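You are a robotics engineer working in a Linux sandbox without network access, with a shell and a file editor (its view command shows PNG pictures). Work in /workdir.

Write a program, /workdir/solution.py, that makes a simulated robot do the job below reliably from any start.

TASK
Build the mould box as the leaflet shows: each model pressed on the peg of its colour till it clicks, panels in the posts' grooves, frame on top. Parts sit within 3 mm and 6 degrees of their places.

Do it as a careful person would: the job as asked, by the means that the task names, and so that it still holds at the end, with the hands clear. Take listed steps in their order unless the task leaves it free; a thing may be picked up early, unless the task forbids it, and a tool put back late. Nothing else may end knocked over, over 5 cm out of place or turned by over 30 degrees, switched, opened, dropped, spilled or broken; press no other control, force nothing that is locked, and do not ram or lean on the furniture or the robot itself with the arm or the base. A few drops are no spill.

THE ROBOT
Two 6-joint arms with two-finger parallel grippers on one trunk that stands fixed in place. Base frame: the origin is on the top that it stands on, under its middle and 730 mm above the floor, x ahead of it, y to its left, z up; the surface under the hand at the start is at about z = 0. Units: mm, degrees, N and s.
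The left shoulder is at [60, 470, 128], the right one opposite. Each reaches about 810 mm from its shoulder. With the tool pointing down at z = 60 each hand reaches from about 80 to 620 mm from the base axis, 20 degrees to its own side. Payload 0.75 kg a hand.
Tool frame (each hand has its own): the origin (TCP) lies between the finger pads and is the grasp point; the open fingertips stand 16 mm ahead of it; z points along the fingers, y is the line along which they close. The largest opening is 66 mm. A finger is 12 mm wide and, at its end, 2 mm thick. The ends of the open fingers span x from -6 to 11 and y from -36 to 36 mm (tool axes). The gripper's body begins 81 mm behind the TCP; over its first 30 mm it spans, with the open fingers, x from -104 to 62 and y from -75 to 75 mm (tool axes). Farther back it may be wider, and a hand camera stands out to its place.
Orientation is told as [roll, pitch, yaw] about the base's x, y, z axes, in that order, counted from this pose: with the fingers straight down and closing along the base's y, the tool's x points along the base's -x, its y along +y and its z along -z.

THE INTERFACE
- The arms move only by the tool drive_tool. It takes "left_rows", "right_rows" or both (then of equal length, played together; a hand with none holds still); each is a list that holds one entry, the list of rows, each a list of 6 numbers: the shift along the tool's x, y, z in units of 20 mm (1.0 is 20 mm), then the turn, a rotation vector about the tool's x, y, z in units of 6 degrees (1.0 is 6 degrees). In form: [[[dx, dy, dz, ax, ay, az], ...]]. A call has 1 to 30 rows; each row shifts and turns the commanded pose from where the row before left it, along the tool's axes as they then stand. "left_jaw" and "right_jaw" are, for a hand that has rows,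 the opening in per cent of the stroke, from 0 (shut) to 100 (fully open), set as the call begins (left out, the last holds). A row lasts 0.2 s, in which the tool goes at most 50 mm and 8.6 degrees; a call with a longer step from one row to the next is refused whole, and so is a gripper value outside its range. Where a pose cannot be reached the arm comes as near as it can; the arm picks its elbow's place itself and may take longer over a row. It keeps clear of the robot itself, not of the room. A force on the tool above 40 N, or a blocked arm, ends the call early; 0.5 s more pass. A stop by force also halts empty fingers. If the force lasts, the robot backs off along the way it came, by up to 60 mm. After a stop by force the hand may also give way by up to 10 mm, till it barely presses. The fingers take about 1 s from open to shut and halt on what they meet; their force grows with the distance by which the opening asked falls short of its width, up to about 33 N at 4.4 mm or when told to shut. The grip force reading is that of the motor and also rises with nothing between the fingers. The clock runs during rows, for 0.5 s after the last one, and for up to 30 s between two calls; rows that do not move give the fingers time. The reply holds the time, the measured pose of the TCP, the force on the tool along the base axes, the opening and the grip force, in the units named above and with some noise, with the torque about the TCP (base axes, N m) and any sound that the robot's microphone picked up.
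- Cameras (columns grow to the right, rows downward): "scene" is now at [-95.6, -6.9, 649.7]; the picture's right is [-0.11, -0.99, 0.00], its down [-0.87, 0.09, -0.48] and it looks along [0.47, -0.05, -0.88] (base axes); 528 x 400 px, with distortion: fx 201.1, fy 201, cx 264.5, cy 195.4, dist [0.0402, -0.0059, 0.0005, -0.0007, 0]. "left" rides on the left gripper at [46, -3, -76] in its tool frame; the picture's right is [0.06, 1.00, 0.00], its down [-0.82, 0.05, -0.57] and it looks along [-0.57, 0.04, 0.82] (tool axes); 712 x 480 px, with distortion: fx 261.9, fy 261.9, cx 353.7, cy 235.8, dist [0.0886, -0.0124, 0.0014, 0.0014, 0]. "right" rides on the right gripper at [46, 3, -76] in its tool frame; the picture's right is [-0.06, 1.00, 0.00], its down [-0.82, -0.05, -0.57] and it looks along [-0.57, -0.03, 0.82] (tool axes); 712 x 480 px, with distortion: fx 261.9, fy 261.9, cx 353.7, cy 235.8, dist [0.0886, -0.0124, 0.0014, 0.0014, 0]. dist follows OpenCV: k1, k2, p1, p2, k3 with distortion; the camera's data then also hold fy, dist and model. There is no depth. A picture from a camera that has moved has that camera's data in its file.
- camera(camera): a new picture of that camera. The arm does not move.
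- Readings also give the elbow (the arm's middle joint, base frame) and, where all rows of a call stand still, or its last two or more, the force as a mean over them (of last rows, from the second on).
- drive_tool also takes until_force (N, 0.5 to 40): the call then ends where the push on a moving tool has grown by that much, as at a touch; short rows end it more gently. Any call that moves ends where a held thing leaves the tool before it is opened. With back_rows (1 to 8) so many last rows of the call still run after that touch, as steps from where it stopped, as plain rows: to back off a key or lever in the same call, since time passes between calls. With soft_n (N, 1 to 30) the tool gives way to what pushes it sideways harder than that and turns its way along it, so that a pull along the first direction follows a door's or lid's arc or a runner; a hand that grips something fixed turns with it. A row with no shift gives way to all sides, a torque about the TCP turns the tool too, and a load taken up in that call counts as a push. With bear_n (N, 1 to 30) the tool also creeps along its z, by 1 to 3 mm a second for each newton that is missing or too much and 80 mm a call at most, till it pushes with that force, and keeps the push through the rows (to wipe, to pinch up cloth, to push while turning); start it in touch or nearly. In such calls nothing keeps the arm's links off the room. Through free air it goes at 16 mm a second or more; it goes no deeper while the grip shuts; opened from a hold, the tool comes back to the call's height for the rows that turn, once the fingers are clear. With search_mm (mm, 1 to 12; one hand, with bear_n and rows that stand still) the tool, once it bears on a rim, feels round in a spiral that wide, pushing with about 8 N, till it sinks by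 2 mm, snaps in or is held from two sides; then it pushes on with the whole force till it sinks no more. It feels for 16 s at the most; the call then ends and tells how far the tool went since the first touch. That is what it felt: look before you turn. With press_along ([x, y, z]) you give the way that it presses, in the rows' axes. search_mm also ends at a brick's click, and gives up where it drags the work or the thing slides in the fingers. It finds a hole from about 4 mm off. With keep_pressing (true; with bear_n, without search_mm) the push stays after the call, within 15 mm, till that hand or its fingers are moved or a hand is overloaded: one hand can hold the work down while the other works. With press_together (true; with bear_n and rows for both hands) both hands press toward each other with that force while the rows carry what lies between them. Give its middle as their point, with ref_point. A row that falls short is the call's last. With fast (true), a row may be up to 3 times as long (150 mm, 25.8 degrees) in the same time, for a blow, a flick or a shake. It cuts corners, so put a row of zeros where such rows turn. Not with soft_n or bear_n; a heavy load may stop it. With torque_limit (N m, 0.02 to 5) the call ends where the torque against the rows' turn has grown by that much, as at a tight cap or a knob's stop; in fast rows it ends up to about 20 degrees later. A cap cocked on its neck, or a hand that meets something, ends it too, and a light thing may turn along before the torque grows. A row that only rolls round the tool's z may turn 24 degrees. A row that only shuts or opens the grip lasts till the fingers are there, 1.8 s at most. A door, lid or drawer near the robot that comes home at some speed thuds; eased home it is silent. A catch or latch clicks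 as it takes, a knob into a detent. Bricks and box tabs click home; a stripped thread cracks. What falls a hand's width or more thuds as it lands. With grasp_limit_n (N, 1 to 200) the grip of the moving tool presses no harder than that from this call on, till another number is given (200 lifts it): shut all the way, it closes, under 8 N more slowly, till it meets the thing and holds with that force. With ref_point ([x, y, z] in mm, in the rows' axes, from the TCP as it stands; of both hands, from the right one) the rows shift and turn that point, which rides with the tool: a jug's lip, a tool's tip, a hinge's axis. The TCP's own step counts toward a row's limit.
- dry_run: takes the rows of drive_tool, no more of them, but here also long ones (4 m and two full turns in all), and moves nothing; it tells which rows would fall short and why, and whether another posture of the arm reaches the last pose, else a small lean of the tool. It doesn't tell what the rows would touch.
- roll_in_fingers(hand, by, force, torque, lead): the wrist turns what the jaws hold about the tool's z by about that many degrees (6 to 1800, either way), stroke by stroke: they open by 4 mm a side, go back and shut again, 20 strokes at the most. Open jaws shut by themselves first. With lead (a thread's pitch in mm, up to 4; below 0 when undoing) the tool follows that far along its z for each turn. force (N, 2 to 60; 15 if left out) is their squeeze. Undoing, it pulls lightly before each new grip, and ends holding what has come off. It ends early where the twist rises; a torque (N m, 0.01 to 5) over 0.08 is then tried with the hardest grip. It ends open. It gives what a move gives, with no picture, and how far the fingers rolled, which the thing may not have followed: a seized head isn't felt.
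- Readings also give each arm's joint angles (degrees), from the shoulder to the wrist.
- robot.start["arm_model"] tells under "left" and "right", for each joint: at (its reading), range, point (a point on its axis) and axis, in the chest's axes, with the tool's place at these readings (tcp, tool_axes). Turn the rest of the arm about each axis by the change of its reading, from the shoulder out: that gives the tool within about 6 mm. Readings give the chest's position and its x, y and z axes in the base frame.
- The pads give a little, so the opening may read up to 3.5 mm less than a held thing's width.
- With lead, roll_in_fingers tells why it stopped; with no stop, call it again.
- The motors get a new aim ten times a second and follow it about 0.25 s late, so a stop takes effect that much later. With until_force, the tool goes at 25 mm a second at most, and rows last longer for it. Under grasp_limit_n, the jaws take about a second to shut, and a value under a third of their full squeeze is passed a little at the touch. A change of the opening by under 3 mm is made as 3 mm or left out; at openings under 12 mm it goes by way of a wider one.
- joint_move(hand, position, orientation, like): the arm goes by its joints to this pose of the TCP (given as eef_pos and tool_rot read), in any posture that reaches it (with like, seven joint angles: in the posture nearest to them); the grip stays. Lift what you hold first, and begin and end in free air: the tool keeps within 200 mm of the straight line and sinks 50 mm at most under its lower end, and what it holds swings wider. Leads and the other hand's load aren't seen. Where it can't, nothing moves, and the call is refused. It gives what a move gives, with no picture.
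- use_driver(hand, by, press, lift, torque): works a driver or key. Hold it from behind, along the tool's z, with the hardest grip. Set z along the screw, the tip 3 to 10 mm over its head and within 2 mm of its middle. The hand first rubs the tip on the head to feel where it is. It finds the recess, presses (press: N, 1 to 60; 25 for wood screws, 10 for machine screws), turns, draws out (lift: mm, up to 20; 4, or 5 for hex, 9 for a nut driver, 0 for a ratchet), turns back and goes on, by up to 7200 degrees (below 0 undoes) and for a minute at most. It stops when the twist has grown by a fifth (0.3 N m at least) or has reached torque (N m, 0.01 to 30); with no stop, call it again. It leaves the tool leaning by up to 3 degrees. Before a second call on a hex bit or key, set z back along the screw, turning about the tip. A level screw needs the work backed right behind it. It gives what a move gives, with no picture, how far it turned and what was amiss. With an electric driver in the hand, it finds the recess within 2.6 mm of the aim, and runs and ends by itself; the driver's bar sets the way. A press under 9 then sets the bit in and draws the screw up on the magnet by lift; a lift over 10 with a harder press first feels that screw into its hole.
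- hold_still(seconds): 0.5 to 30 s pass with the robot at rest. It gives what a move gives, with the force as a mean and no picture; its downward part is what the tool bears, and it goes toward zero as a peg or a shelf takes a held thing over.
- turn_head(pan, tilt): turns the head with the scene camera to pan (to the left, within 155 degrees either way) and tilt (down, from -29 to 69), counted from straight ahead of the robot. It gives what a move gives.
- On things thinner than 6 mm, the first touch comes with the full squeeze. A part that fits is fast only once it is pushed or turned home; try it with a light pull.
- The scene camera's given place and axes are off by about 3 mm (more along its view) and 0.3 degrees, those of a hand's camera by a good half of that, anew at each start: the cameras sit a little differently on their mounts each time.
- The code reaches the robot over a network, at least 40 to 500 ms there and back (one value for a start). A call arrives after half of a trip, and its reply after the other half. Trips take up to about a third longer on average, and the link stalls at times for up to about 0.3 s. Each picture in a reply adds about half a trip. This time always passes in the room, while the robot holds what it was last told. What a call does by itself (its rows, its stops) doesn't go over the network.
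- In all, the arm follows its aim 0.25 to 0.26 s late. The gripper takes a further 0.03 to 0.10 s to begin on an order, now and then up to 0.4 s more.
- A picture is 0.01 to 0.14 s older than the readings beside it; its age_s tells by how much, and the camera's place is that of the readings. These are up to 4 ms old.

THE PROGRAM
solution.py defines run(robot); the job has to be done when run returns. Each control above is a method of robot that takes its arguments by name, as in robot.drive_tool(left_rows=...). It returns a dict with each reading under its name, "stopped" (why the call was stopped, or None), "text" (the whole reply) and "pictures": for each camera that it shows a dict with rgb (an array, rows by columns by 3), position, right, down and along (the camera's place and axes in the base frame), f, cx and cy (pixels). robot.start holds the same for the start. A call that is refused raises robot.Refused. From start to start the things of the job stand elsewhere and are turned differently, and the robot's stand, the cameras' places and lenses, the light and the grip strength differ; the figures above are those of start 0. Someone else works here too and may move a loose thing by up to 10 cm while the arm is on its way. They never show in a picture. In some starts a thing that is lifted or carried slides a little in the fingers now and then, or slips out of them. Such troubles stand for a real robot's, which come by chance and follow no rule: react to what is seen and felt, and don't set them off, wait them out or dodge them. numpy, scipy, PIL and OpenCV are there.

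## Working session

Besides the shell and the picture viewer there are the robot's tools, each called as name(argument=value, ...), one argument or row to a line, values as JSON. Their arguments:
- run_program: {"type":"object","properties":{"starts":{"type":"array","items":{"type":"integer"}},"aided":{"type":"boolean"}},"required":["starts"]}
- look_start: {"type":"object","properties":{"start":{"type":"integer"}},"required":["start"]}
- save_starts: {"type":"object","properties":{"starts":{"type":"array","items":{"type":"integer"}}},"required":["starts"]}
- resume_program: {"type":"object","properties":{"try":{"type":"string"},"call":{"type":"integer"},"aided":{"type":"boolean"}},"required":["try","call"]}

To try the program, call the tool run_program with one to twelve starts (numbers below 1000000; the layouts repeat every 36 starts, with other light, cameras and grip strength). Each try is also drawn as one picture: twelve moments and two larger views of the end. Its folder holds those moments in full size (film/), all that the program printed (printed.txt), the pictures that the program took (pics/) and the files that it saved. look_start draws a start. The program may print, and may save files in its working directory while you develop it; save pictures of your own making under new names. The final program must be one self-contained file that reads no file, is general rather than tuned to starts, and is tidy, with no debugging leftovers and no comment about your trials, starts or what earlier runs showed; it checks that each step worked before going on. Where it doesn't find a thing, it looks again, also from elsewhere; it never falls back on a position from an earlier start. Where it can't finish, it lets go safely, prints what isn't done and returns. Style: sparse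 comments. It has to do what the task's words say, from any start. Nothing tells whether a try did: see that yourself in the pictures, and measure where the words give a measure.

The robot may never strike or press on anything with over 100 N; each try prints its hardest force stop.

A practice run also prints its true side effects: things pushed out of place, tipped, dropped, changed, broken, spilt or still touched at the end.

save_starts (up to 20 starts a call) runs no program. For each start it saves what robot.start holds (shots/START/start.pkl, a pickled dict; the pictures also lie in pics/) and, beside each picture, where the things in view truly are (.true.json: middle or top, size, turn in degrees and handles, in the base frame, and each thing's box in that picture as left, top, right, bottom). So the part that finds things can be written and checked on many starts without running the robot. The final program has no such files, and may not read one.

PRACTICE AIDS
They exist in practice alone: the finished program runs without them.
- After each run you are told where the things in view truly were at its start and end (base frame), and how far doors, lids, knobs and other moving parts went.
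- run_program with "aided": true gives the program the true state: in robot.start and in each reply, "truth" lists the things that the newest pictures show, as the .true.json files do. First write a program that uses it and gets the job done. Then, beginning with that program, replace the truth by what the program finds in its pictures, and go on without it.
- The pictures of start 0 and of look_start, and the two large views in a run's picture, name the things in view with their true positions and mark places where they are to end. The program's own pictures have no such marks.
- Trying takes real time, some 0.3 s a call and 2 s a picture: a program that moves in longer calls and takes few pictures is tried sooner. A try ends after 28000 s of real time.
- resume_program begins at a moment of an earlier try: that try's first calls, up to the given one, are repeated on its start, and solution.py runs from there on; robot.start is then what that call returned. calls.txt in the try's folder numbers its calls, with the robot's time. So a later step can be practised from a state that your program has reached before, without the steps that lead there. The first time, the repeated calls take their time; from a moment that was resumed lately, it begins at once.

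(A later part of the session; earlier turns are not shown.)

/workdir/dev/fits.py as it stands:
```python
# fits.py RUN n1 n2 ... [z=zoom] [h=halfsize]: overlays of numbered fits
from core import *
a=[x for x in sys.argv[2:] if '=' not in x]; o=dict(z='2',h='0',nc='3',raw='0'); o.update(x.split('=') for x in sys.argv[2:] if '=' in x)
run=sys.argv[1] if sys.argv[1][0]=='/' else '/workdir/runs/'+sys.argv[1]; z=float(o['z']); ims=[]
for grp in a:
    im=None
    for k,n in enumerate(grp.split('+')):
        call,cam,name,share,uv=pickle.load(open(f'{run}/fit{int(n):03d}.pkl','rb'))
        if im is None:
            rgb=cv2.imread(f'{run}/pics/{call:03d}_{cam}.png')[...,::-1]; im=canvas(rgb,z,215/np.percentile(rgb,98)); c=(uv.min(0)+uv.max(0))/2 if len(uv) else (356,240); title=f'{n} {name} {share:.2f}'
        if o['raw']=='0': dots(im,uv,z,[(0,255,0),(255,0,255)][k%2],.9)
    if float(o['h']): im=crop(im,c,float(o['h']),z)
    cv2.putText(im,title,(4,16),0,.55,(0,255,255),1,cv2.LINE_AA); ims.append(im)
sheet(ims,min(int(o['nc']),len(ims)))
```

```bash
cd /workdir/dev && python3 fits.py 011_start1 19 20 21+22 33+34 z=4 h=80 nc=2; sed -n '/== cask/,$p' ../runs/011_start1/log.txt | cut -c1-200 | sed -n '1,75p' | grep '   \. '
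```

```text
  51  148.2    . l 26 [300.9 469.9 222.1] lag [-0.13 -1.42  0.09  0.05  0.14 -0.25] F [ 7.2 -0.3  4.1] w 66.10 
  52  150.3    . r 7 [ 319.5 -429.5  110.3] lag [-0.34  0.65 -0.14  0.17 -0.41 -0.28] F [ 0.9 -1.   4.2] w 66.10 
  54  157.9    . r 19 [ 291.1 -429.7   46.1] lag [-0.43 -0.46 -0.27 -0.53 -0.24  0.11] F [ 5.7  4.4 -0.9] w 39.10 
  56  159.7    . r 3 [ 307.8 -432.9   24.2] lag [-0.38  0.63 -0.83 -0.55  0.02  0.17] F [-5.6 -2.3  0.8] w 39.10 
  57  160.6    . r 1 [ 311.5 -430.8   20.1] lag [-0.54  0.41 -0.82 -0.77 -0.31  0.24] F [-5.9 -1.5  1.8] w 39.10 
  58  161.5    . r 1 [ 312.9 -430.3   20.8] lag [ 0.06  0.34 -0.71 -0.08  0.71  0.2 ] F [-5.  -1.9  2.1] w 39.10 
  59  162.4    . r 1 [ 313.2 -432.8   21.7] lag [ 0.08  0.32 -0.62 -0.22  0.25  0.14] F [-3.8 -3.7  1.4] w 39.10 
  60  163.3    . r 1 [ 312.6 -430.3   21. ] lag [-0.22  0.2  -0.6   0.12 -0.3  -0.19] F [-5.6 -1.1  1. ] w 39.10 
  61  164.2    . r 1 [ 312.9 -430.7   21.1] lag [-0.05  0.2  -0.56  0.7   0.39 -0.49] F [-2.2 -0.9  0.9] w 39.10 
  62  165.4    . r 1 [ 312.9 -431.3   21.7] lag [-0.21  0.28 -0.54  0.01  0.04 -0.17] F [-2.6 -3.8  1.6] w 22.40 
  63  167.1    . r 5 [ 311.5 -432.2   46.2] lag [-0.18 -1.11 -0.88  0.7   0.1  -0.76] F [ 1.4  0.5 -3.8] w 22.40 
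  64  173.5    . r 28 [339.6 -59.6 177.2] lag [-0.01 -0.16 -1.05  0.43  0.32 -0.33] F [-5.8 -7.1 -1.9] w 22.40 
  65  175.3    . r 5 [338.6 -57.7  71.8] lag [-0.03 -0.29  0.14  0.34 -0.36  0.15] F [1.1 0.9 2.7] w 22.40 
  67  177.0    . r 2 [338.  -59.4  58.3] lag [ 0.07 -0.16 -0.16 -0.16 -0.19  0.46] F [ 0.7 -0.7  3.4] w 22.40 
  69  178.3    . r 1 [339.5 -58.9  52.7] lag [ 0.12 -0.21  0.1   0.77 -0.23 -0.52] F [0.8 0.4 3.7] w 22.40 
  70  179.2    . r 1 [338.1 -57.7  52.7] lag [ 0.13 -0.29  0.21  0.39 -0.34 -0.29] F [1.5 0.  3.3] w 22.40 
  71  180.3    . r 1 [337.5 -59.4  51.2] lag [-0.3  -0.27 -0.08  0.53  0.47 -0.36] F [1.6 1.8 1.4] w 22.40 
  72  181.2    . r 1 [337.6 -58.6  52.2] lag [-0.43 -0.28 -0.1   0.64  0.56 -0.54] F [0.  1.5 1.3] w 22.40 
  73  182.1    . r 1 [338.4 -59.7  51.7] lag [-0.37 -0.35 -0.12  0.8   0.51 -0.61] F [0.7 1.5 1.9] w 22.40 
  75  183.4    . r 1 [338.5 -58.8  52.8] lag [-0.21 -0.52  0.08  0.46  0.14 -0.1 ] F [1.  2.5 1.9] w 22.40 
  76  184.3    . r 1 [338.3 -58.9  52.6] lag [-0.29 -0.52  0.09  0.5   0.29 -0.24] F [2.3 2.5 1.4] w 22.40 
  77  185.2    . r 1 [337.6 -59.4  52.2] lag [-0.34 -0.52  0.03  0.62  0.27 -0.54] F [0.7 3.3 0.7] w 22.40 
  78  186.1    . r 1 [337.5 -59.6  52.2] lag [-0.23 -0.57 -0.09  0.08  0.02  0.22] F [0.9 0.9 1.8] w 22.40 
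  79  187.0    . r 1 [337.7 -60.3  52. ] lag [-0.26 -0.51 -0.21  0.44  0.03 -0.12] F [-1.1  0.1 -0.1] w 22.40 
  81  188.3    . r 1 [340.7 -60.   52.3] lag [-0.14 -0.68 -0.01  0.73 -0.07 -0.57] F [3.2 2.5 1.6] w 22.40 
  82  189.2    . r 1 [336.8 -59.8  51.7] lag [-0.19 -0.71 -0.2   0.43  0.23 -0.22] F [-1.3  0.7  0.3] w 22.40 
  83  190.1    . r 1 [336.9 -59.7  51.9] lag [-0.41 -0.71 -0.18  1.23  0.21 -1.29] F [1.5 1.7 1.6] w 22.40 
  84  191.0    . r 1 [339.  -59.3  53.7] lag [-0.29 -0.7  -0.2   0.33  0.17 -0.11] F [1.6 1.4 0.4] w 22.40 
  85  191.9    . r 1 [339.3 -59.9  53.3] lag [-0.25 -0.69 -0.08  0.25  0.21 -0.17] F [-1.3  0.4  1.3] w 22.40 
  87  193.3    . r 1 [340.1 -60.4  52.6] lag [-0.17 -0.77  0.05  0.7   0.08 -0.56] F [3.  2.6 0.6] w 22.40 
  88  194.2    . r 1 [337.8 -59.8  52.5] lag [-0.14 -0.81 -0.07 -0.01  0.46  0.39] F [ 2.9  1.6 -0.1] w 22.40 
  89  195.1    . r 1 [337.6 -60.2  52.1] lag [-0.19 -0.82 -0.08  0.2   0.41  0.15] F [1.3 2.7 0.2] w 22.40 
  90  196.0    . r 1 [336.8 -60.6  52.2] lag [-0.16 -0.79 -0.19  0.13  0.07  0.05] F [ 0.   0.7 -0.6] w 22.40 
  91  196.9    . r 1 [338.9 -60.2  53. ] lag [-0.13 -0.76 -0.2  -0.1  -0.19  0.25] F [2.9 1.1 1.8] w 22.40 
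  93  198.3    . r 1 [339.  -59.7  53.2] lag [-0.08 -0.86  0.01 -0.01 -0.25  0.37] F [1.9 1.8 0.8] w 22.40 
  94  199.2    . r 1 [338.1 -60.1  52.3] lag [-0.19 -0.9   0.05  0.22  0.31  0.07] F [0.6 2.  0.2] w 22.40 
  95  200.1    . r 1 [338.  -59.6  52.8] lag [-0.32 -0.94  0.11  0.69  0.43 -0.52] F [2.6 3.4 1.2] w 22.40 
  96  201.2    . r 1 [337.6 -60.1  52.3] lag [-0.43 -0.93 -0.06  0.44  0.66 -0.2 ] F [ 1.4  2.9 -0.4] w 22.40 
  97  202.1    . r 1 [337.6 -62.4  52.3] lag [-0.14 -0.87 -0.2   0.78  0.03 -0.41] F [-1.1  0.  -0.8] w 22.40 
  98  203.3    . r 3 [338.1 -60.9  53.2] lag [-0.25 -0.05 -0.22  0.54  0.13 -0.43] F [-1.3 -0.8  3.1] w 22.40 
  99  204.2    . r 1 [338.1 -60.5  53.2] lag [-0.22 -0.91 -0.18  0.74  0.15 -0.48] F [ 1.4  2.7 -0.4] w 22.40 
 101  205.6    . r 1 [339.8 -60.6  53.3] lag [-0.11 -1.04  0.14  1.07 -0.24 -0.73] F [4.1 3.6 0.4] w 22.40 
 102  206.6    . r 1 [338.2 -61.9  51. ] lag [-0.1  -1.06 -0.35 -0.1   0.71  0.4 ] F [ 5.   3.3 -0.3] w 22.40 
 103  207.6    . r 1 [335.8 -60.7  52.2] lag [-0.33 -1.   -0.44  0.53  0.66 -0.37] F [ 2.8  3.3 -0.9] w 22.40 
 104  208.5    . r 1 [337.9 -61.5  52.8] lag [-0.2  -1.01 -0.46  0.46 -0.04 -0.22] F [0.  0.6 0.1] w 22.40 
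 105  209.6    . r 1 [338.5 -60.8  53.4] lag [-0.17 -1.04 -0.32  0.44 -0.13 -0.22] F [ 1.9  0.5 -1. ] w 22.40 [ WARN:0@1.606] global loadsave.cpp:275 findDecoder imread_('/workdir/runs/011_start1/pics/053_right.png'): can't open/read file: check file path/integrity
Traceback (most recent call last):
  File "/workdir/dev/fits.py", line 10, in <module>
    rgb=cv2.imread(f'{run}/pics/{call:03d}_{cam}.png')[...,::-1]; im=canvas(rgb,z,215/np.percentile(rgb,98)); c=(uv.min(0)+uv.max(0))/2 if len(uv) else (356,240); title=f'{n} {name} {share:.2f}'
        ~~~~~~~~~~~~~~~~~~~~~~~~~~~~~~~~~~~~~~~~~~~~~~^^^^^^^^^^
TypeError: 'NoneType' object is not subscriptable
```

View /workdir/view/a.png

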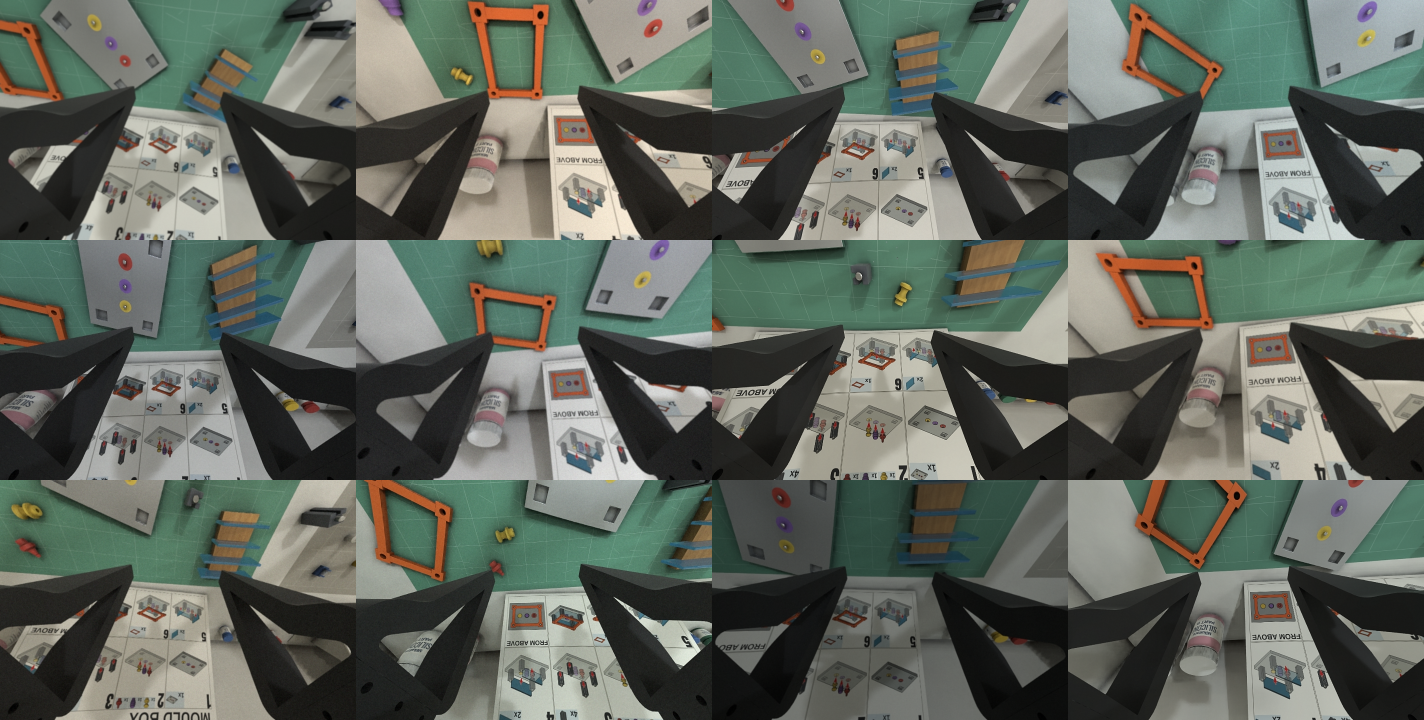

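```bash
cd /workdir && ls -la . src dev runs runs/011_start1 | head -120 && wc -l src/*.py dev/*.py
```

```text
.:
total 116
drwxr-xr-x  9 agent agent  4096 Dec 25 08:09 .
drwxr-xr-x 22 root  root   4096 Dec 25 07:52 ..
drwxr-xr-x  2 agent agent  4096 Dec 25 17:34 dev
drwxr-xr-x  2 agent agent  4096 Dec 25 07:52 pics
drwxr-xr-x 21 agent agent  4096 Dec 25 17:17 runs
drwxr-xr-x 38 agent agent  4096 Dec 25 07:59 shots
-rw-r--r--  1 agent agent 75038 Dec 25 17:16 solution.py
drwxr-xr-x  2 agent agent  4096 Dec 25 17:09 src
drwxr-xr-x  3 agent agent  4096 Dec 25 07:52 start0
drwxr-xr-x  2 agent agent  4096 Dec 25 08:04 view

dev:
total 1020
drwxr-xr-x 2 agent agent   4096 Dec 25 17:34 .
drwxr-xr-x 9 agent agent   4096 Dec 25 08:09 ..
-rw-r--r-- 1 agent agent    651 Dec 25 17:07 build.py
-rw-r--r-- 1 agent agent   2212 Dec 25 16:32 bundle.py
-rw-r--r-- 1 agent agent   1729 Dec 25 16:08 calfit.py
-rw-r--r-- 1 agent agent 895105 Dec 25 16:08 calset.pkl
-rw-r--r-- 1 agent agent   1670 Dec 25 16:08 calset.py
-rw-r--r-- 1 agent agent   1328 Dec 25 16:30 core.py
-rw-r--r-- 1 agent agent    340 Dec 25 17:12 fake.py
-rw-r--r-- 1 agent agent    949 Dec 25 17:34 fits.py
-rw-r--r-- 1 agent agent   1002 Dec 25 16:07 fric.py
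-rw-r--r-- 1 agent agent   1136 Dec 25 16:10 fric2.py
-rw-r--r-- 1 agent agent   1377 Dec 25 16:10 fric3.py
-rw-r--r-- 1 agent agent   1319 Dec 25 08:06 gbase.py
-rw-r--r-- 1 agent agent   1196 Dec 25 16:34 ggrip.py
-rw-r--r-- 1 agent agent   1811 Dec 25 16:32 gmodel.py
-rw-r--r-- 1 agent agent    936 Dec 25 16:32 gpost.py
-rw-r--r-- 1 agent agent   2117 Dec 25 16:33 grest.py
-rw-r--r-- 1 agent agent   2946 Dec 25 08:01 lib0.py
-rw-r--r-- 1 agent agent   3819 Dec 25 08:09 lib1.py
-rw-r--r-- 1 agent agent    421 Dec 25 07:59 m1.py
-rw-r--r-- 1 agent agent   8597 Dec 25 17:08 mock.py
-rw-r--r-- 1 agent agent    545 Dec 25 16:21 noise.py
-rw-r--r-- 1 agent agent    743 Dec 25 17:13 plans.py
-rw-r--r-- 1 agent agent   2258 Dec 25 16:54 plantest.py
-rw-r--r-- 1 agent agent    764 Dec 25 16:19 ramp.py
-rw-r--r-- 1 agent agent   2001 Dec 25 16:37 scn.py
-rw-r--r-- 1 agent agent    703 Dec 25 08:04 show.py
-rw-r--r-- 1 agent agent    362 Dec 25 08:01 t.py
-rw-r--r-- 1 agent agent    578 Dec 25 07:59 tab.py
-rw-r--r-- 1 agent agent   3439 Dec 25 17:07 tail.py
-rw-r--r-- 1 agent agent    878 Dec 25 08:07 top.py
-rw-r--r-- 1 agent agent   4330 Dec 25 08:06 v0.py
-rw-r--r-- 1 agent agent    175 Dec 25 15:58 watch.py

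runs:
total 100
drwxr-xr-x 21 agent agent  4096 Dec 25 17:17 .
drwxr-xr-x  9 agent agent  4096 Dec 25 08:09 ..
drwxr-xr-x  3 agent agent  4096 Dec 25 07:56 002_start1
drwxr-xr-x  4 agent agent  4096 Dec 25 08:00 004_start0
drwxr-xr-x  4 agent agent  4096 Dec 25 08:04 005_start0
drwxr-xr-x  4 agent agent  4096 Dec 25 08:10 006_start0
drwxr-xr-x  4 agent agent  4096 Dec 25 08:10 006_start16
drwxr-xr-x  4 agent agent  4096 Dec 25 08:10 006_start3
drwxr-xr-x  4 agent agent  4096 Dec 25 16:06 007_start0
drwxr-xr-x  4 agent agent  4096 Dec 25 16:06 007_start16
drwxr-xr-x  4 agent agent  4096 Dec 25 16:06 007_start3
drwxr-xr-x  4 agent agent  4096 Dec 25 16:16 008_start0
drwxr-xr-x  4 agent agent  4096 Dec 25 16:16 008_start16
drwxr-xr-x  4 agent agent  4096 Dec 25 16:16 008_start3
drwxr-xr-x  4 agent agent  4096 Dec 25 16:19 009_start0
drwxr-xr-x  4 agent agent  4096 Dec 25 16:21 010_start0
drwxr-xr-x  4 agent agent  4096 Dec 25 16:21 010_start16
drwxr-xr-x  4 agent agent  4096 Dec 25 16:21 010_start3
drwxr-xr-x  4 agent agent 12288 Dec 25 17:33 011_start1
drwxr-xr-x  4 agent agent 12288 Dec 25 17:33 011_start13
drwxr-xr-x  4 agent agent  4096 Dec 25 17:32 011_start6

runs/011_start1:
total 7556
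drwxr-xr-x  4 agent agent   12288 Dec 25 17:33 .
drwxr-xr-x 21 agent agent    4096 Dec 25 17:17 ..
-rw-r--r--  1 agent agent   13845 Jan  1  1970 calls.txt
drwxr-xr-x  2 agent agent    4096 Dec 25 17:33 film
-rw-r--r--  1 agent agent 1182263 Jan  1  1970 film.png
-rw-r--r--  1 agent agent    6703 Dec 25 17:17 fit001.pkl
-rw-r--r--  1 agent agent   10060 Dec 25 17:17 fit002.pkl
-rw-r--r--  1 agent agent    8965 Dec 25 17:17 fit003.pkl
-rw-r--r--  1 agent agent    9197 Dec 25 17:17 fit004.pkl
-rw-r--r--  1 agent agent    6860 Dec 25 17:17 fit005.pkl
-rw-r--r--  1 agent agent    5164 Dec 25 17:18 fit006.pkl
-rw-r--r--  1 agent agent    7437 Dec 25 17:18 fit007.pkl
-rw-r--r--  1 agent agent    6797 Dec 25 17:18 fit008.pkl
-rw-r--r--  1 agent agent    7533 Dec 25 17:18 fit009.pkl
-rw-r--r--  1 agent agent    6988 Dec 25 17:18 fit010.pkl
-rw-r--r--  1 agent agent    7868 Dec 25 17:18 fit011.pkl
-rw-r--r--  1 agent agent    7396 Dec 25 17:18 fit012.pkl
-rw-r--r--  1 agent agent    7140 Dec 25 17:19 fit013.pkl
-rw-r--r--  1 agent agent    6283 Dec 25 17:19 fit014.pkl
-rw-r--r--  1 agent agent    5579 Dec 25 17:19 fit015.pkl
-rw-r--r--  1 agent agent    6091 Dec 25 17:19 fit016.pkl
-rw-r--r--  1 agent agent    6884 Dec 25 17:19 fit017.pkl
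-rw-r--r--  1 agent agent    7076 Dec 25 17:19 fit018.pkl
-rw-r--r--  1 agent agent    1867 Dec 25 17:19 fit019.pkl
-rw-r--r--  1 agent agent    1531 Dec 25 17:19 fit020.pkl
-rw-r--r--  1 agent agent    1392 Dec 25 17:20 fit021.pkl
-rw-r--r--  1 agent agent    5292 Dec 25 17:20 fit022.pkl
-rw-r--r--  1 agent agent    1360 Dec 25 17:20 fit023.pkl
-rw-r--r--  1 agent agent    5340 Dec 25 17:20 fit024.pkl
-rw-r--r--  1 agent agent    1376 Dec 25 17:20 fit025.pkl
-rw-r--r--  1 agent agent    5180 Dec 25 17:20 fit026.pkl
-rw-r--r--  1 agent agent    1360 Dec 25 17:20 fit027.pkl
-rw-r--r--  1 agent agent    5308 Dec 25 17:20 fit028.pkl
-rw-r--r--  1 agent agent    1328 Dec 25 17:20 fit029.pkl
-rw-r--r--  1 agent agent    5276 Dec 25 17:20 fit030.pkl
-rw-r--r--  1 agent agent    1376 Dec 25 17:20 fit031.pkl
-rw-r--r--  1 agent agent    5292 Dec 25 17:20 fit032.pkl
-rw-r--r--  1 agent agent    1328 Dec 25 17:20 fit033.pkl
-rw-r--r--  1 agent agent    5324 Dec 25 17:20 fit034.pkl
-rw-r--r--  1 agent agent    1328 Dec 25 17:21 fit035.pkl
-rw-r--r--  1 agent agent    5340 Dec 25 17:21 fit036.pkl
-rw-r--r--  1 agent agent    1280 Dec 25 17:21 fit037.pkl
-rw-r--r--  1 agent agent    5372 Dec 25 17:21 fit038.pkl
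   130 src/a_math.py
   137 src/b_shape.py
   155 src/c_parts.py
   219 src/d_view.py
   170 src/e_plan.py
   160 src/f_arm.py
   210 src/g_job.py
   290 src/h_work.py
     9 dev/build.py
    30 dev/bundle.py
    32 dev/calfit.py
    27 dev/calset.py
    23 dev/core.py
    10 dev/fake.py
    14 dev/fits.py
    20 dev/fric.py
    21 dev/fric2.py
    23 dev/fric3.py
    21 dev/gbase.py
    20 dev/ggrip.py
    24 dev/gmodel.py
    15 dev/gpost.py
    28 dev/grest.py
    65 dev/lib0.py
    77 dev/lib1.py
     8 dev/m1.py
   126 dev/mock.py
     9 dev/noise.py
    13 dev/plans.py
    41 dev/plantest.py
    14 dev/ramp.py
    30 dev/scn.py
    12 dev/show.py
     8 dev/t.py
     8 dev/tab.py
   103 dev/tail.py
    14 dev/top.py
    75 dev/v0.py
     5 dev/watch.py
  2396 total
```

```bash
cd /workdir && cat src/a_math.py src/b_shape.py src/c_parts.py
```

```text
"""Builds the mould box: models on their pegs, posts, long panels, short panels, frame."""
import copy
import itertools

import cv2
import numpy as np
from scipy.optimize import least_squares
from scipy.spatial import ConvexHull
from scipy.spatial.transform import Rotation

norm = np.linalg.norm
inv = np.linalg.inv


# ---------------------------------------------------------------- poses (mm, degrees)

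def turn(axis, angle):
    a = np.radians(np.asarray(angle, float))
    i, j = (axis + 1) % 3, (axis + 2) % 3
    T = np.zeros(a.shape + (4, 4))
    T[..., axis, axis] = T[..., 3, 3] = 1
    T[..., i, i] = T[..., j, j] = np.cos(a)
    T[..., j, i], T[..., i, j] = np.sin(a), -np.sin(a)
    return T


def rx(angle):
    return turn(0, angle)


def ry(angle):
    return turn(1, angle)


def rz(angle):
    return turn(2, angle)


def pose(R, p):
    T = np.eye(4)
    T[:3, :3], T[:3, 3] = R, p
    return T


def shift(x=0.0, y=0.0, z=0.0):
    return pose(np.eye(3), (x, y, z))


def twist(d):
    return pose(Rotation.from_rotvec(np.radians(d[3:])).as_matrix(), d[:3])


def untwist(T):
    return np.r_[T[:3, 3], Rotation.from_matrix(T[:3, :3]).as_rotvec(degrees=True)]


def apply(T, points):
    offset = T[..., None, :3, 3] if T.ndim > 2 else T[:3, 3]
    return np.asarray(points, float) @ np.swapaxes(T[..., :3, :3], -1, -2) + offset


def nudge(T, d):
    """T shifted along, and turned about its own origin round, the world's axes."""
    return pose(twist(d)[:3, :3] @ T[:3, :3], T[:3, 3] + d[:3])


def change(A, B):
    """The nudge that takes A to B."""
    return np.r_[B[:3, 3] - A[:3, 3], untwist(B @ inv(A))[3:]]


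def heading(v):
    return np.degrees(np.arctan2(v[1], v[0]))


def levelled(T, z):
    return shift(T[0, 3], T[1, 3], z) @ rz(heading(T[:3, 0]))


def angle_between(a, b):
    return np.degrees(np.arctan2(norm(np.cross(a, b)), np.dot(a, b)))


# ---------------------------------------------------------------- arm kinematics

DOWN = ry(180)
UPPER, FORE, HAND, CRANK = 305.85, 300.0, 199.7, 11.23
LIMITS = np.array([[-170, 170], [-100, 66], [26, 172], [-168, 168], [14, 120], [-168, 168]])


def links(sign, q):
    q = np.asarray(q, float)
    waist = shift(60, -470 * sign, 128) @ rz(sign * q[..., 0])
    shoulder = waist @ ry(q[..., 1])
    elbow = shoulder @ shift(59.55, 0, 300) @ ry(q[..., 2])
    forearm = elbow @ shift(z=FORE) @ rz(sign * q[..., 3])
    wrist = forearm @ ry(q[..., 4])
    return waist, shoulder, elbow, forearm, wrist, wrist @ shift(z=HAND) @ rz(sign * q[..., 5])


def forward(sign, q):
    return links(sign, q)[-1]


def inverse(sign, T):
    d = T[..., :3, 3] - T[..., :3, 2] * HAND - [60, -470 * sign, 128]
    waist = np.degrees(np.arctan2(d[..., 1], d[..., 0]))
    bend = np.arccos(np.clip(((d * d).sum(-1) - UPPER ** 2 - FORE ** 2) / (2 * UPPER * FORE), -1, 1))
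    lean = np.arctan2(np.hypot(d[..., 0], d[..., 1]), d[..., 2])
    lean = np.degrees(lean - np.arctan2(FORE * np.sin(bend), UPPER + FORE * np.cos(bend)))
    bend = np.degrees(bend)
    M = ry(-lean - bend) @ rz(-waist) @ T
    return np.stack([sign * waist, lean - CRANK, bend + CRANK,
                     sign * np.degrees(np.arctan2(M[..., 1, 2], M[..., 0, 2])),
                     np.degrees(np.arccos(np.clip(M[..., 2, 2], -1, 1))),
                     sign * np.degrees(np.arctan2(M[..., 2, 1], -M[..., 2, 0]))], -1)


def jacobian(sign, q, point):
    """The nudge that each joint's degree gives to a point riding on the tool."""
    frames = links(sign, q)
    axes = np.array([T[:3, k] * (sign if k == 2 else 1) for T, k in zip(frames, (2, 1, 1, 2, 1, 2))])
    levers = point - np.array([T[:3, 3] for T in frames])
    return np.c_[np.radians(np.cross(axes, levers)), axes].T


def within_limits(q):
    return np.minimum(q - LIMITS[:, 0], LIMITS[:, 1] - q).min(-1)


# ---------------------------------------------------------------- shapes

def segment(a, b, spacing):
    """Points along a straight edge, each with the piece of edge that it stands for."""
    a, b = np.array(a, float), np.array(b, float)
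    n = max(2, int(norm(b - a) / spacing))
    t = (np.arange(n) + 0.75) / (n + 0.5)
    return np.c_[a + (b - a) * t[:, None], np.tile((b - a) / n, (n, 1))]


def outline(corners, z, spacing):
    return np.vstack([segment((*a, z), (*b, z), spacing) for a, b in zip(corners, np.roll(corners, -1, 0))])


def prism(corners, z0, z1, spacing):
    uprights = [segment((*c, z0), (*c, z1), 1.5 * spacing) for c in corners]
    return np.vstack([outline(corners, z0, spacing), outline(corners, z1, spacing)] + uprights)


def rectangle(hx, hy, x=0.0, y=0.0):
    return np.array([(-hx, -hy), (hx, -hy), (hx, hy), (-hx, hy)], float) + (x, y)


def circle(r, z, n, x=0.0, y=0.0):
    step = 2 * np.pi / n
    c, s = r * np.cos(np.arange(n) * step), r * np.sin(np.arange(n) * step)
    return np.c_[x + c, y + s, np.full(n, z), -s * step, c * step, np.zeros(n)]


def block(x0, x1, y0, y1, z0, z1):
    return np.array(list(itertools.product((x0, x1), (y0, y1), (z0, z1))), float)


class Lathe:
    """A round body on the z axis through (x, y), given as (radius, height) from the bottom up."""

    def __init__(self, profile, x=0.0, y=0.0):
        self.profile, self.centre = np.array(profile, float), np.array([x, y, 0.0])

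    def hulls(self):
        rings = [circle(r, z, 12)[:, :3] + self.centre for r, z in self.profile]
        return [np.vstack([a, b]) for a, b in zip(rings, rings[1:]) if abs(a[0, 2] - b[0, 2]) > 0.3]

    def edges(self, eye):
        """Creases and contour as seen from eye."""
        eye = eye - self.centre
        p = np.vstack([[0, self.profile[0, 1]], self.profile, [0, self.profile[-1, 1]]])
        along = np.diff(p, axis=0)
        length = norm(along, axis=1)
        normal = along[:, ::-1] * [1, -1] / length[:, None]
        found = []
        for (r, z), below, above in zip(self.profile, normal, normal[1:]):
            ring = circle(r, z, int(10 + 2.4 * r))
            facing = np.c_[ring[:, :2] @ eye[:2] / r - r, np.full(len(ring), eye[2] - z)]
            a, b = facing @ below > 0, facing @ above > 0
            found.append(ring[(a != b) | (a & b & (below @ above < 0.75))])
        for start, d, n, size in zip(p, along, normal, length):
            cosine = (start[0] * n[0] - n[1] * (eye[2] - start[1])) / (n[0] * np.hypot(*eye[:2]) + 1e-9)
            if abs(cosine) < 1 and size > 1.2:
                for a in np.arctan2(eye[1], eye[0]) + np.arccos(cosine) * np.array([1, -1]):
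                    ends = [(r * np.cos(a), r * np.sin(a), z) for r, z in (start, start + d)]
                    found.append(segment(*ends, 1.5))
        return np.vstack(found) + np.r_[self.centre, 0, 0, 0]


def planes(points):
    return np.unique(ConvexHull(points).equations.round(4), axis=0)


class Shape:
    """Edges to look for, and convex pieces that hide what lies behind them."""

    def __init__(self, lines=np.zeros((0, 6)), hulls=(), lathes=(), grey=1.0):
        self.lines, self.lathes, self.grey = lines, lathes, grey
        self.hulls = list(hulls) + [h for lathe in lathes for h in lathe.hulls()]
        faces = [planes(h) for h in self.hulls]
        self.first = np.cumsum([0] + [len(f) for f in faces])[:-1]
        self.faces = np.vstack(faces)
        self.corners = np.vstack(self.hulls)
        self.low, self.high = self.corners.min(0), self.corners.max(0)
        self.middle, self.radius = (self.low + self.high) / 2, norm(self.high - self.low) / 2

    def hides(self, eye, points, margin=-0.12):
        rays = points - eye
        hidden = norm(np.cross(rays, self.middle - eye), axis=1) < (self.radius + 2) * norm(rays, axis=1)
        at_eye = self.faces[:, :3] @ eye + self.faces[:, 3] - margin
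        rate = rays[hidden] @ self.faces[:, :3].T
        t = -at_eye / np.where(abs(rate) < 1e-9, 1e-9, rate)
        enters = np.maximum.reduceat(np.where(rate <= -1e-9, t, 0), self.first, axis=1)
        leaves = np.minimum.reduceat(np.where(rate > -1e-9, t, 1), self.first, axis=1)
        hidden[hidden] = (np.maximum(enters, 0) < np.minimum(leaves, 1)).any(1)
        return hidden

    def edges(self, eye):
        found = np.vstack([self.lines] + [lathe.edges(eye) for lathe in self.lathes])
        return found[~self.hides(eye, found[:, :3])]


class Group:
    """Shapes that stand fixed to each other, seen as one."""

    def __init__(self, members):
        self.members = [(shape, T, inv(T)) for shape, T in members]
        self.middle, self.radius, self.grey = members[0][0].middle, members[0][0].radius, members[0][0].grey

    def hides(self, eye, points, margin=-0.12):
        return np.any([shape.hides(apply(back, eye), apply(back, points), margin)
                       for shape, _, back in self.members], 0)

    def edges(self, eye):
        found = []
        for shape, T, back in self.members:
            own = shape.edges(apply(back, eye))
            found.append(np.c_[apply(T, own[:, :3]), own[:, 3:] @ T[:3, :3].T])
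        found = np.vstack(found)
        return found[~self.hides(eye, found[:, :3])]


def box(x0, x1, y0, y1, z0, z1):
    """A piece of bulk to keep clear of: pose, half sizes, radius round its z."""
    return shift((x0 + x1) / 2, (y0 + y1) / 2, (z0 + z1) / 2), abs(np.array([x1 - x0, y1 - y0, z1 - z0])) / 2, 0


def drum(r, z0, z1, x=0.0, y=0.0):
    return shift(x, y, (z0 + z1) / 2), np.array([0, 0, (z1 - z0) / 2]), r


def corners_of(piece):
    T, (x, y, z), r = piece
    rim = (rectangle(x, y)[:, None] + circle(r, 0, 12 if r else 1)[:, :2]).reshape(-1, 2)
    return apply(T, [(*p, side * z) for p in rim for side in (1, -1)])


def moved(T, bulk):
    return [(T @ at, half, r) for at, half, r in bulk]


# ---------------------------------------------------------------- the kit

BASE_TOP, SOCKET, PEG, PIN, WALL = 15.0, 10.0, 7.5, 9.0, 52.0
CORNERS = rectangle(70, 50)
PEGS = {"red": -38.0, "purple": 0.0, "yellow": 38.0}
PAD_MIDDLE, TIP = 2.5, 16.0


class Grip:
    """The tool's pose on a part: the pads pinch at point, with the fingertips overhang beyond it."""

    def __init__(self, point, turned, overhang, width, cost):
        self.T = shift(*point) @ turned @ DOWN @ shift(-PAD_MIDDLE, 0, overhang - TIP)
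        self.width, self.cost = width, cost
        self.opening = min(width + 15, 66)


class Kind:
    """What is known of one sort of thing.

    rests: how it can lie on a level top; same: its symmetries; seats: its places on the base;
    entry: how far above a seat it begins to engage; patch: its colour, and that patch's radius and heights."""

    def __init__(self, name, patch, shape, bulk, rests=(np.eye(4),), same=(np.eye(4),), grips=(), seats=(), entry=0.0):
        self.name, self.patch, self.shape, self.bulk = name, patch, shape, bulk
        self.lever = max(0.5, np.radians(norm(shape.high[:2])))
        self.same, self.grips, self.seats, self.entry = np.array(same), grips, seats, entry
        self.rests = []
        for R in rests:
            x, y, _ = apply(R, shape.middle)
            self.rests.append(shift(-x, -y, -apply(R, shape.corners)[:, 2].min()) @ R)


def base_kind():
    hole = 11.5
    lines = [prism(rectangle(95, 75), -BASE_TOP, 0, 4)]
    lines += [prism(rectangle(hole, hole, *corner), -SOCKET + 0.3, 0, 2) for corner in CORNERS]
    lines += [circle(12, 0.4, 32, x) for x in PEGS.values()]
    hulls = [block(hole - 70, 70 - hole, -75, 75, -BASE_TOP, 0), block(-95, 95, hole - 50, 50 - hole, -BASE_TOP, 0)]
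    for k in (1, -1):
        hulls += [block(-95, 95, k * 75, k * (50 + hole), -BASE_TOP, 0), block(k * 95, k * (70 + hole), -75, 75, -BASE_TOP, 0)]
    bulk = [box(-95, 95, -75, 75, -BASE_TOP, 0)] + [drum(3, 0, PEG, x) for x in PEGS.values()]
    return Kind("base", ("purple", 12, [BASE_TOP]), Shape(np.vstack(lines), hulls), bulk)


def model_kind(name, colour, profile, tilt, pinch, bulk):
    width = 2 * np.interp(pinch, *np.array(profile).T[::-1])
    costs = {0: 0.3, 20: 0.2, 38: 0, 45: 0, 52: 0.1, 60: 0.5, 75: 0.3, 90: 0, 110: 0.5, 135: 1}
    grips = [Grip((0, 0, pinch), ry(side * lean), 7, width, cost)
             for lean, cost in costs.items() for side in ((1, -1) if lean else (1,))]
    return Kind(name, (colour, 13, [13]), Shape(lathes=[Lathe(profile)], grey=0.4), bulk, (ry(tilt), np.eye(4), rx(180)),
                rz(np.arange(0, 360, 15)), grips, [shift(PEGS[colour])], PEG)


def post_kind():
    h, w, d, top = 11, 3.2, 6.1, WALL + SOCKET
    section = np.array([(-h, -h), (h, -h), (h, -w), (d, -w), (d, w), (h, w), (h, h), (w, h), (w, d), (-w, d), (-w, h), (-h, h)])
    hulls = [block(-h, d, -h, d, 0, top), block(0, h, -h, -w, 0, top), block(-h, -w, 0, h, 0, top), block(w, h, w, h, 0, top)]
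    pin = Lathe([(4.5, top), (4.5, top + PIN - 1.2), (3.3, top + PIN)])
    costs = {0: 0, -15: 0.2, -30: 0.6, -42: 1.2, -50: 2, 15: 0.6, 30: 1.8, 45: 2.6, 90: 1, -90: 1}
    grips = [Grip((0, 0, 51), rz(yaw) @ ry(lean), 9, 22, cost) for yaw in (0, 90, 180, 270) for lean, cost in costs.items()]
    return Kind("post", ("dark", 12, [12, 35, 58]), Shape(prism(section, 0, top, 2), hulls, [pin]),
                [box(-h, h, -h, h, 0, top), drum(4.5, top, top + PIN)],
                [np.eye(4)] + [ry(90) @ rz(a) for a in (0, 90, 180, 270)], grips=grips,
                seats=[shift(*corner, -SOCKET) @ rz(90 * i) for i, corner in enumerate(CORNERS)], entry=SOCKET)


def panel_kind(name, half, seats):
    extent = (-half, half, -2.5, 2.5, 0, WALL)
    flip = shift(z=WALL) @ ry(180)
    costs = {0: 0, -15: 0.2, -30: 0.6, -42: 1.4, 15: 0.3, 30: 0.9, 42: 1.8}
    grips = [Grip((x, 0, WALL - 11), ry(lean), 9, 5, cost + abs(x) / 25)
             for x in (0, -18, 18) for lean, cost in costs.items()]
    return Kind(name, ("blue", 40, [25]), Shape(prism(rectangle(half, 2.5), 0, WALL, 3), [block(*extent)], grey=0.5), [box(*extent)],
                (np.eye(4), rx(90)), (np.eye(4), rz(180), flip, flip @ rz(180)), grips, seats, WALL)


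def frame_kind():
    top = 10.7
    pieces = [(12, 12, *corner) for corner in CORNERS]
    bars = [(58, 7, 0, 50), (58, 7, 0, -50), (7, 38, 70, 0), (7, 38, -70, 0)]
    lines = [prism(rectangle(*piece), 0, top, 3) for piece in pieces] + [circle(5.2, top, 16, *corner) for corner in CORNERS]
    lines += [outline(rectangle(*bar), z, 4) for bar in bars for z in (0.2, top - 0.2)]
    extents = [(x - hx, x + hx, y - hy, y + hy, 0, top) for hx, hy, x, y in pieces + bars]
    flip = shift(z=top) @ ry(180)
    grips = [Grip(point, rz(yaw + back) @ ry(lean), 3.2 - abs(lean) / 25, 14, cost + abs(lean) / 25)
             for point, yaw, cost in (((0, 50, 5), 0, 0), ((70, 0, 5), 90, 0.6))
             for back in (0, 180) for lean in (0, -15, 15, -28, 28)]
    return Kind("frame", ("orange", 90, [9]), Shape(np.vstack(lines), [block(*e) for e in extents], grey=0.5), [box(*e) for e in extents],
                same=(np.eye(4), rz(180), flip, flip @ rz(180)), grips=grips, seats=[shift(z=WALL)], entry=PIN)


def leaflet_kind():
    cells = [segment((0, y, 14), (0, y, 276), 10) for y in (-101, 1, 102)] + [segment((0, -200, 146), (0, 200, 146), 10)]
    squares = [outline(rectangle(*r), 0, 6)[:, [2, 1, 0, 5, 4, 3]] for r in ((149, 209, 155, 0), (36, 44, 70, -150))]
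    lines = np.vstack(cells + squares)
    lean = ry(26.5)
    shape = Shape(np.c_[apply(lean, lines[:, :3]), apply(lean, lines[:, 3:])], [apply(lean, block(0.3, 3, -211, 211, 0, 305))])
    return Kind("leaflet", None, shape, moved(lean, [box(-4, 110, -216, 216, 0, 310)]))


BASE, POST, FRAME, LEAFLET = base_kind(), post_kind(), frame_kind(), leaflet_kind()
MODELS = [
    model_kind("cask", "purple", [(8, 0), (8, 9), (10, 9), (11.8, 16), (12.1, 22), (11.8, 28), (10, 35)],
               79, 22, [drum(12.1, 0, 35)]),
    model_kind("buoy", "red", [(8, 0), (8, 9), (12.2, 12), (12.8, 15.5), (12.2, 19), (7, 22), (3.5, 33), (4.4, 34), (3, 39)],
               90, 15.5, [drum(12.8, 0, 21), drum(6.5, 21, 39)]),
    model_kind("capstan", "yellow", [(8, 0), (8, 9), (12, 9), (12, 13), (8, 15), (6.1, 22), (7, 28), (11.3, 30), (11.4, 34), (6, 36)],
               93, 12, [drum(12, 0, 36)]),
]
LONG = panel_kind("long panel", 63.5, [shift(0, y) for y in (-50, 50)])
SHORT = panel_kind("short panel", 43.5, [shift(x) @ rz(90) for x in (-70, 70)])
RACK = Kind("slotted block", ("blue", 70, [35]), Shape(prism(rectangle(36, 72), 0, 22, 4), [block(-36, 36, -72, 72, 0, 22)], grey=0.5),
            [box(-36, 36, -72, 72, 0, 22)])
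SLOTS = [(kind, shift(0, y, 8)) for kind, y in ((SHORT, -54), (SHORT, -18), (LONG, 18), (LONG, 54))]


# ---------------------------------------------------------------- the robot's own bulk

# a finger from its tip back: z, x from and to, y of the inner and the outer face
FINGER = np.array([(16, -1.5, 6.5, 0, 1.5), (-30, -19, 20, 3.5, 20), (-45, -25, 29, 4.5, 24),
                   (-55, -29, 32, 5.3, 25), (-64, -29, 30, 6, 25), (-75, -29, 22, 6, 25)])
BODY = np.array([(x, y, -85, 19) for x in (-21, 0, 19) for y in np.linspace(-66, 66, 7)]
                + [(0, y, -103, 34) for y in (-52, -18, 18, 52)]
                + [(48, 0, -79, 19), (-87, 0, -119, 42), (-50, 0, -120, 27), (0, 0, -135, 46), (0, 0, -170, 48)])


def finger_shape(opening):
    one = np.array([(x, y + opening / 2, z) for z, *sizes in FINGER for x in sizes[:2] for y in sizes[2:]])
    return Shape(hulls=[one, one * [1, -1, 1]])


def finger_balls(opening):
    balls = []
    for z in (14.5, 11, 6, 0, -7, -15, -24, -34, -45, -57):
        x0, x1, y0, y1 = (np.interp(-z, -FINGER[:, 0], column) for column in FINGER.T[1:])
        r = (y1 - y0) / 2
        balls += [(x, side * (opening / 2 + y0 + r), z, r) for x in np.linspace(x0 + r, x1 - r, 3) for side in (1, -1)]
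    return np.array(balls)


def arm_balls(sign, q):
    """Centres and radii of balls round the upper arm (the first five), forearm and wrist."""
    _, shoulder, elbow, _, wrist, _ = links(sign, q)
    centres = [apply(shoulder, [(0, 0, 20), (0, 0, 110), (0, 0, 180), (0, 0, 250), (25, 0, 300)]),
               apply(elbow, [(0, 0, z) for z in (0, 60, 120, 180, 240)]), apply(wrist, [(0, 0, 0)])]
    return np.concatenate(centres, -2), np.array([60, 36, 36, 36, 50, 52, 42, 36, 42, 46, 52.0])


PLINTHS = [piece for y in (-470, 470) for piece in (drum(108, 0, 22, 60, y), drum(72, 0, 150, 60, y), box(-130, 20, y - 58, y + 58, 0, 75))]
MAST = [drum(50, 0, 70)] + moved(shift(z=50) @ ry(-9), [box(-30, 30, -30, 30, 0, 700)])
SURROUNDINGS = [box(-300, 900, -900, -580, 0, 900), box(552, 900, -600, -270, 0, 135), box(585, 900, -600, 900, 0, 60),
                box(190, 600, 462, 900, 0, 70), box(470, 900, 520, 1000, 0, 270)]
```

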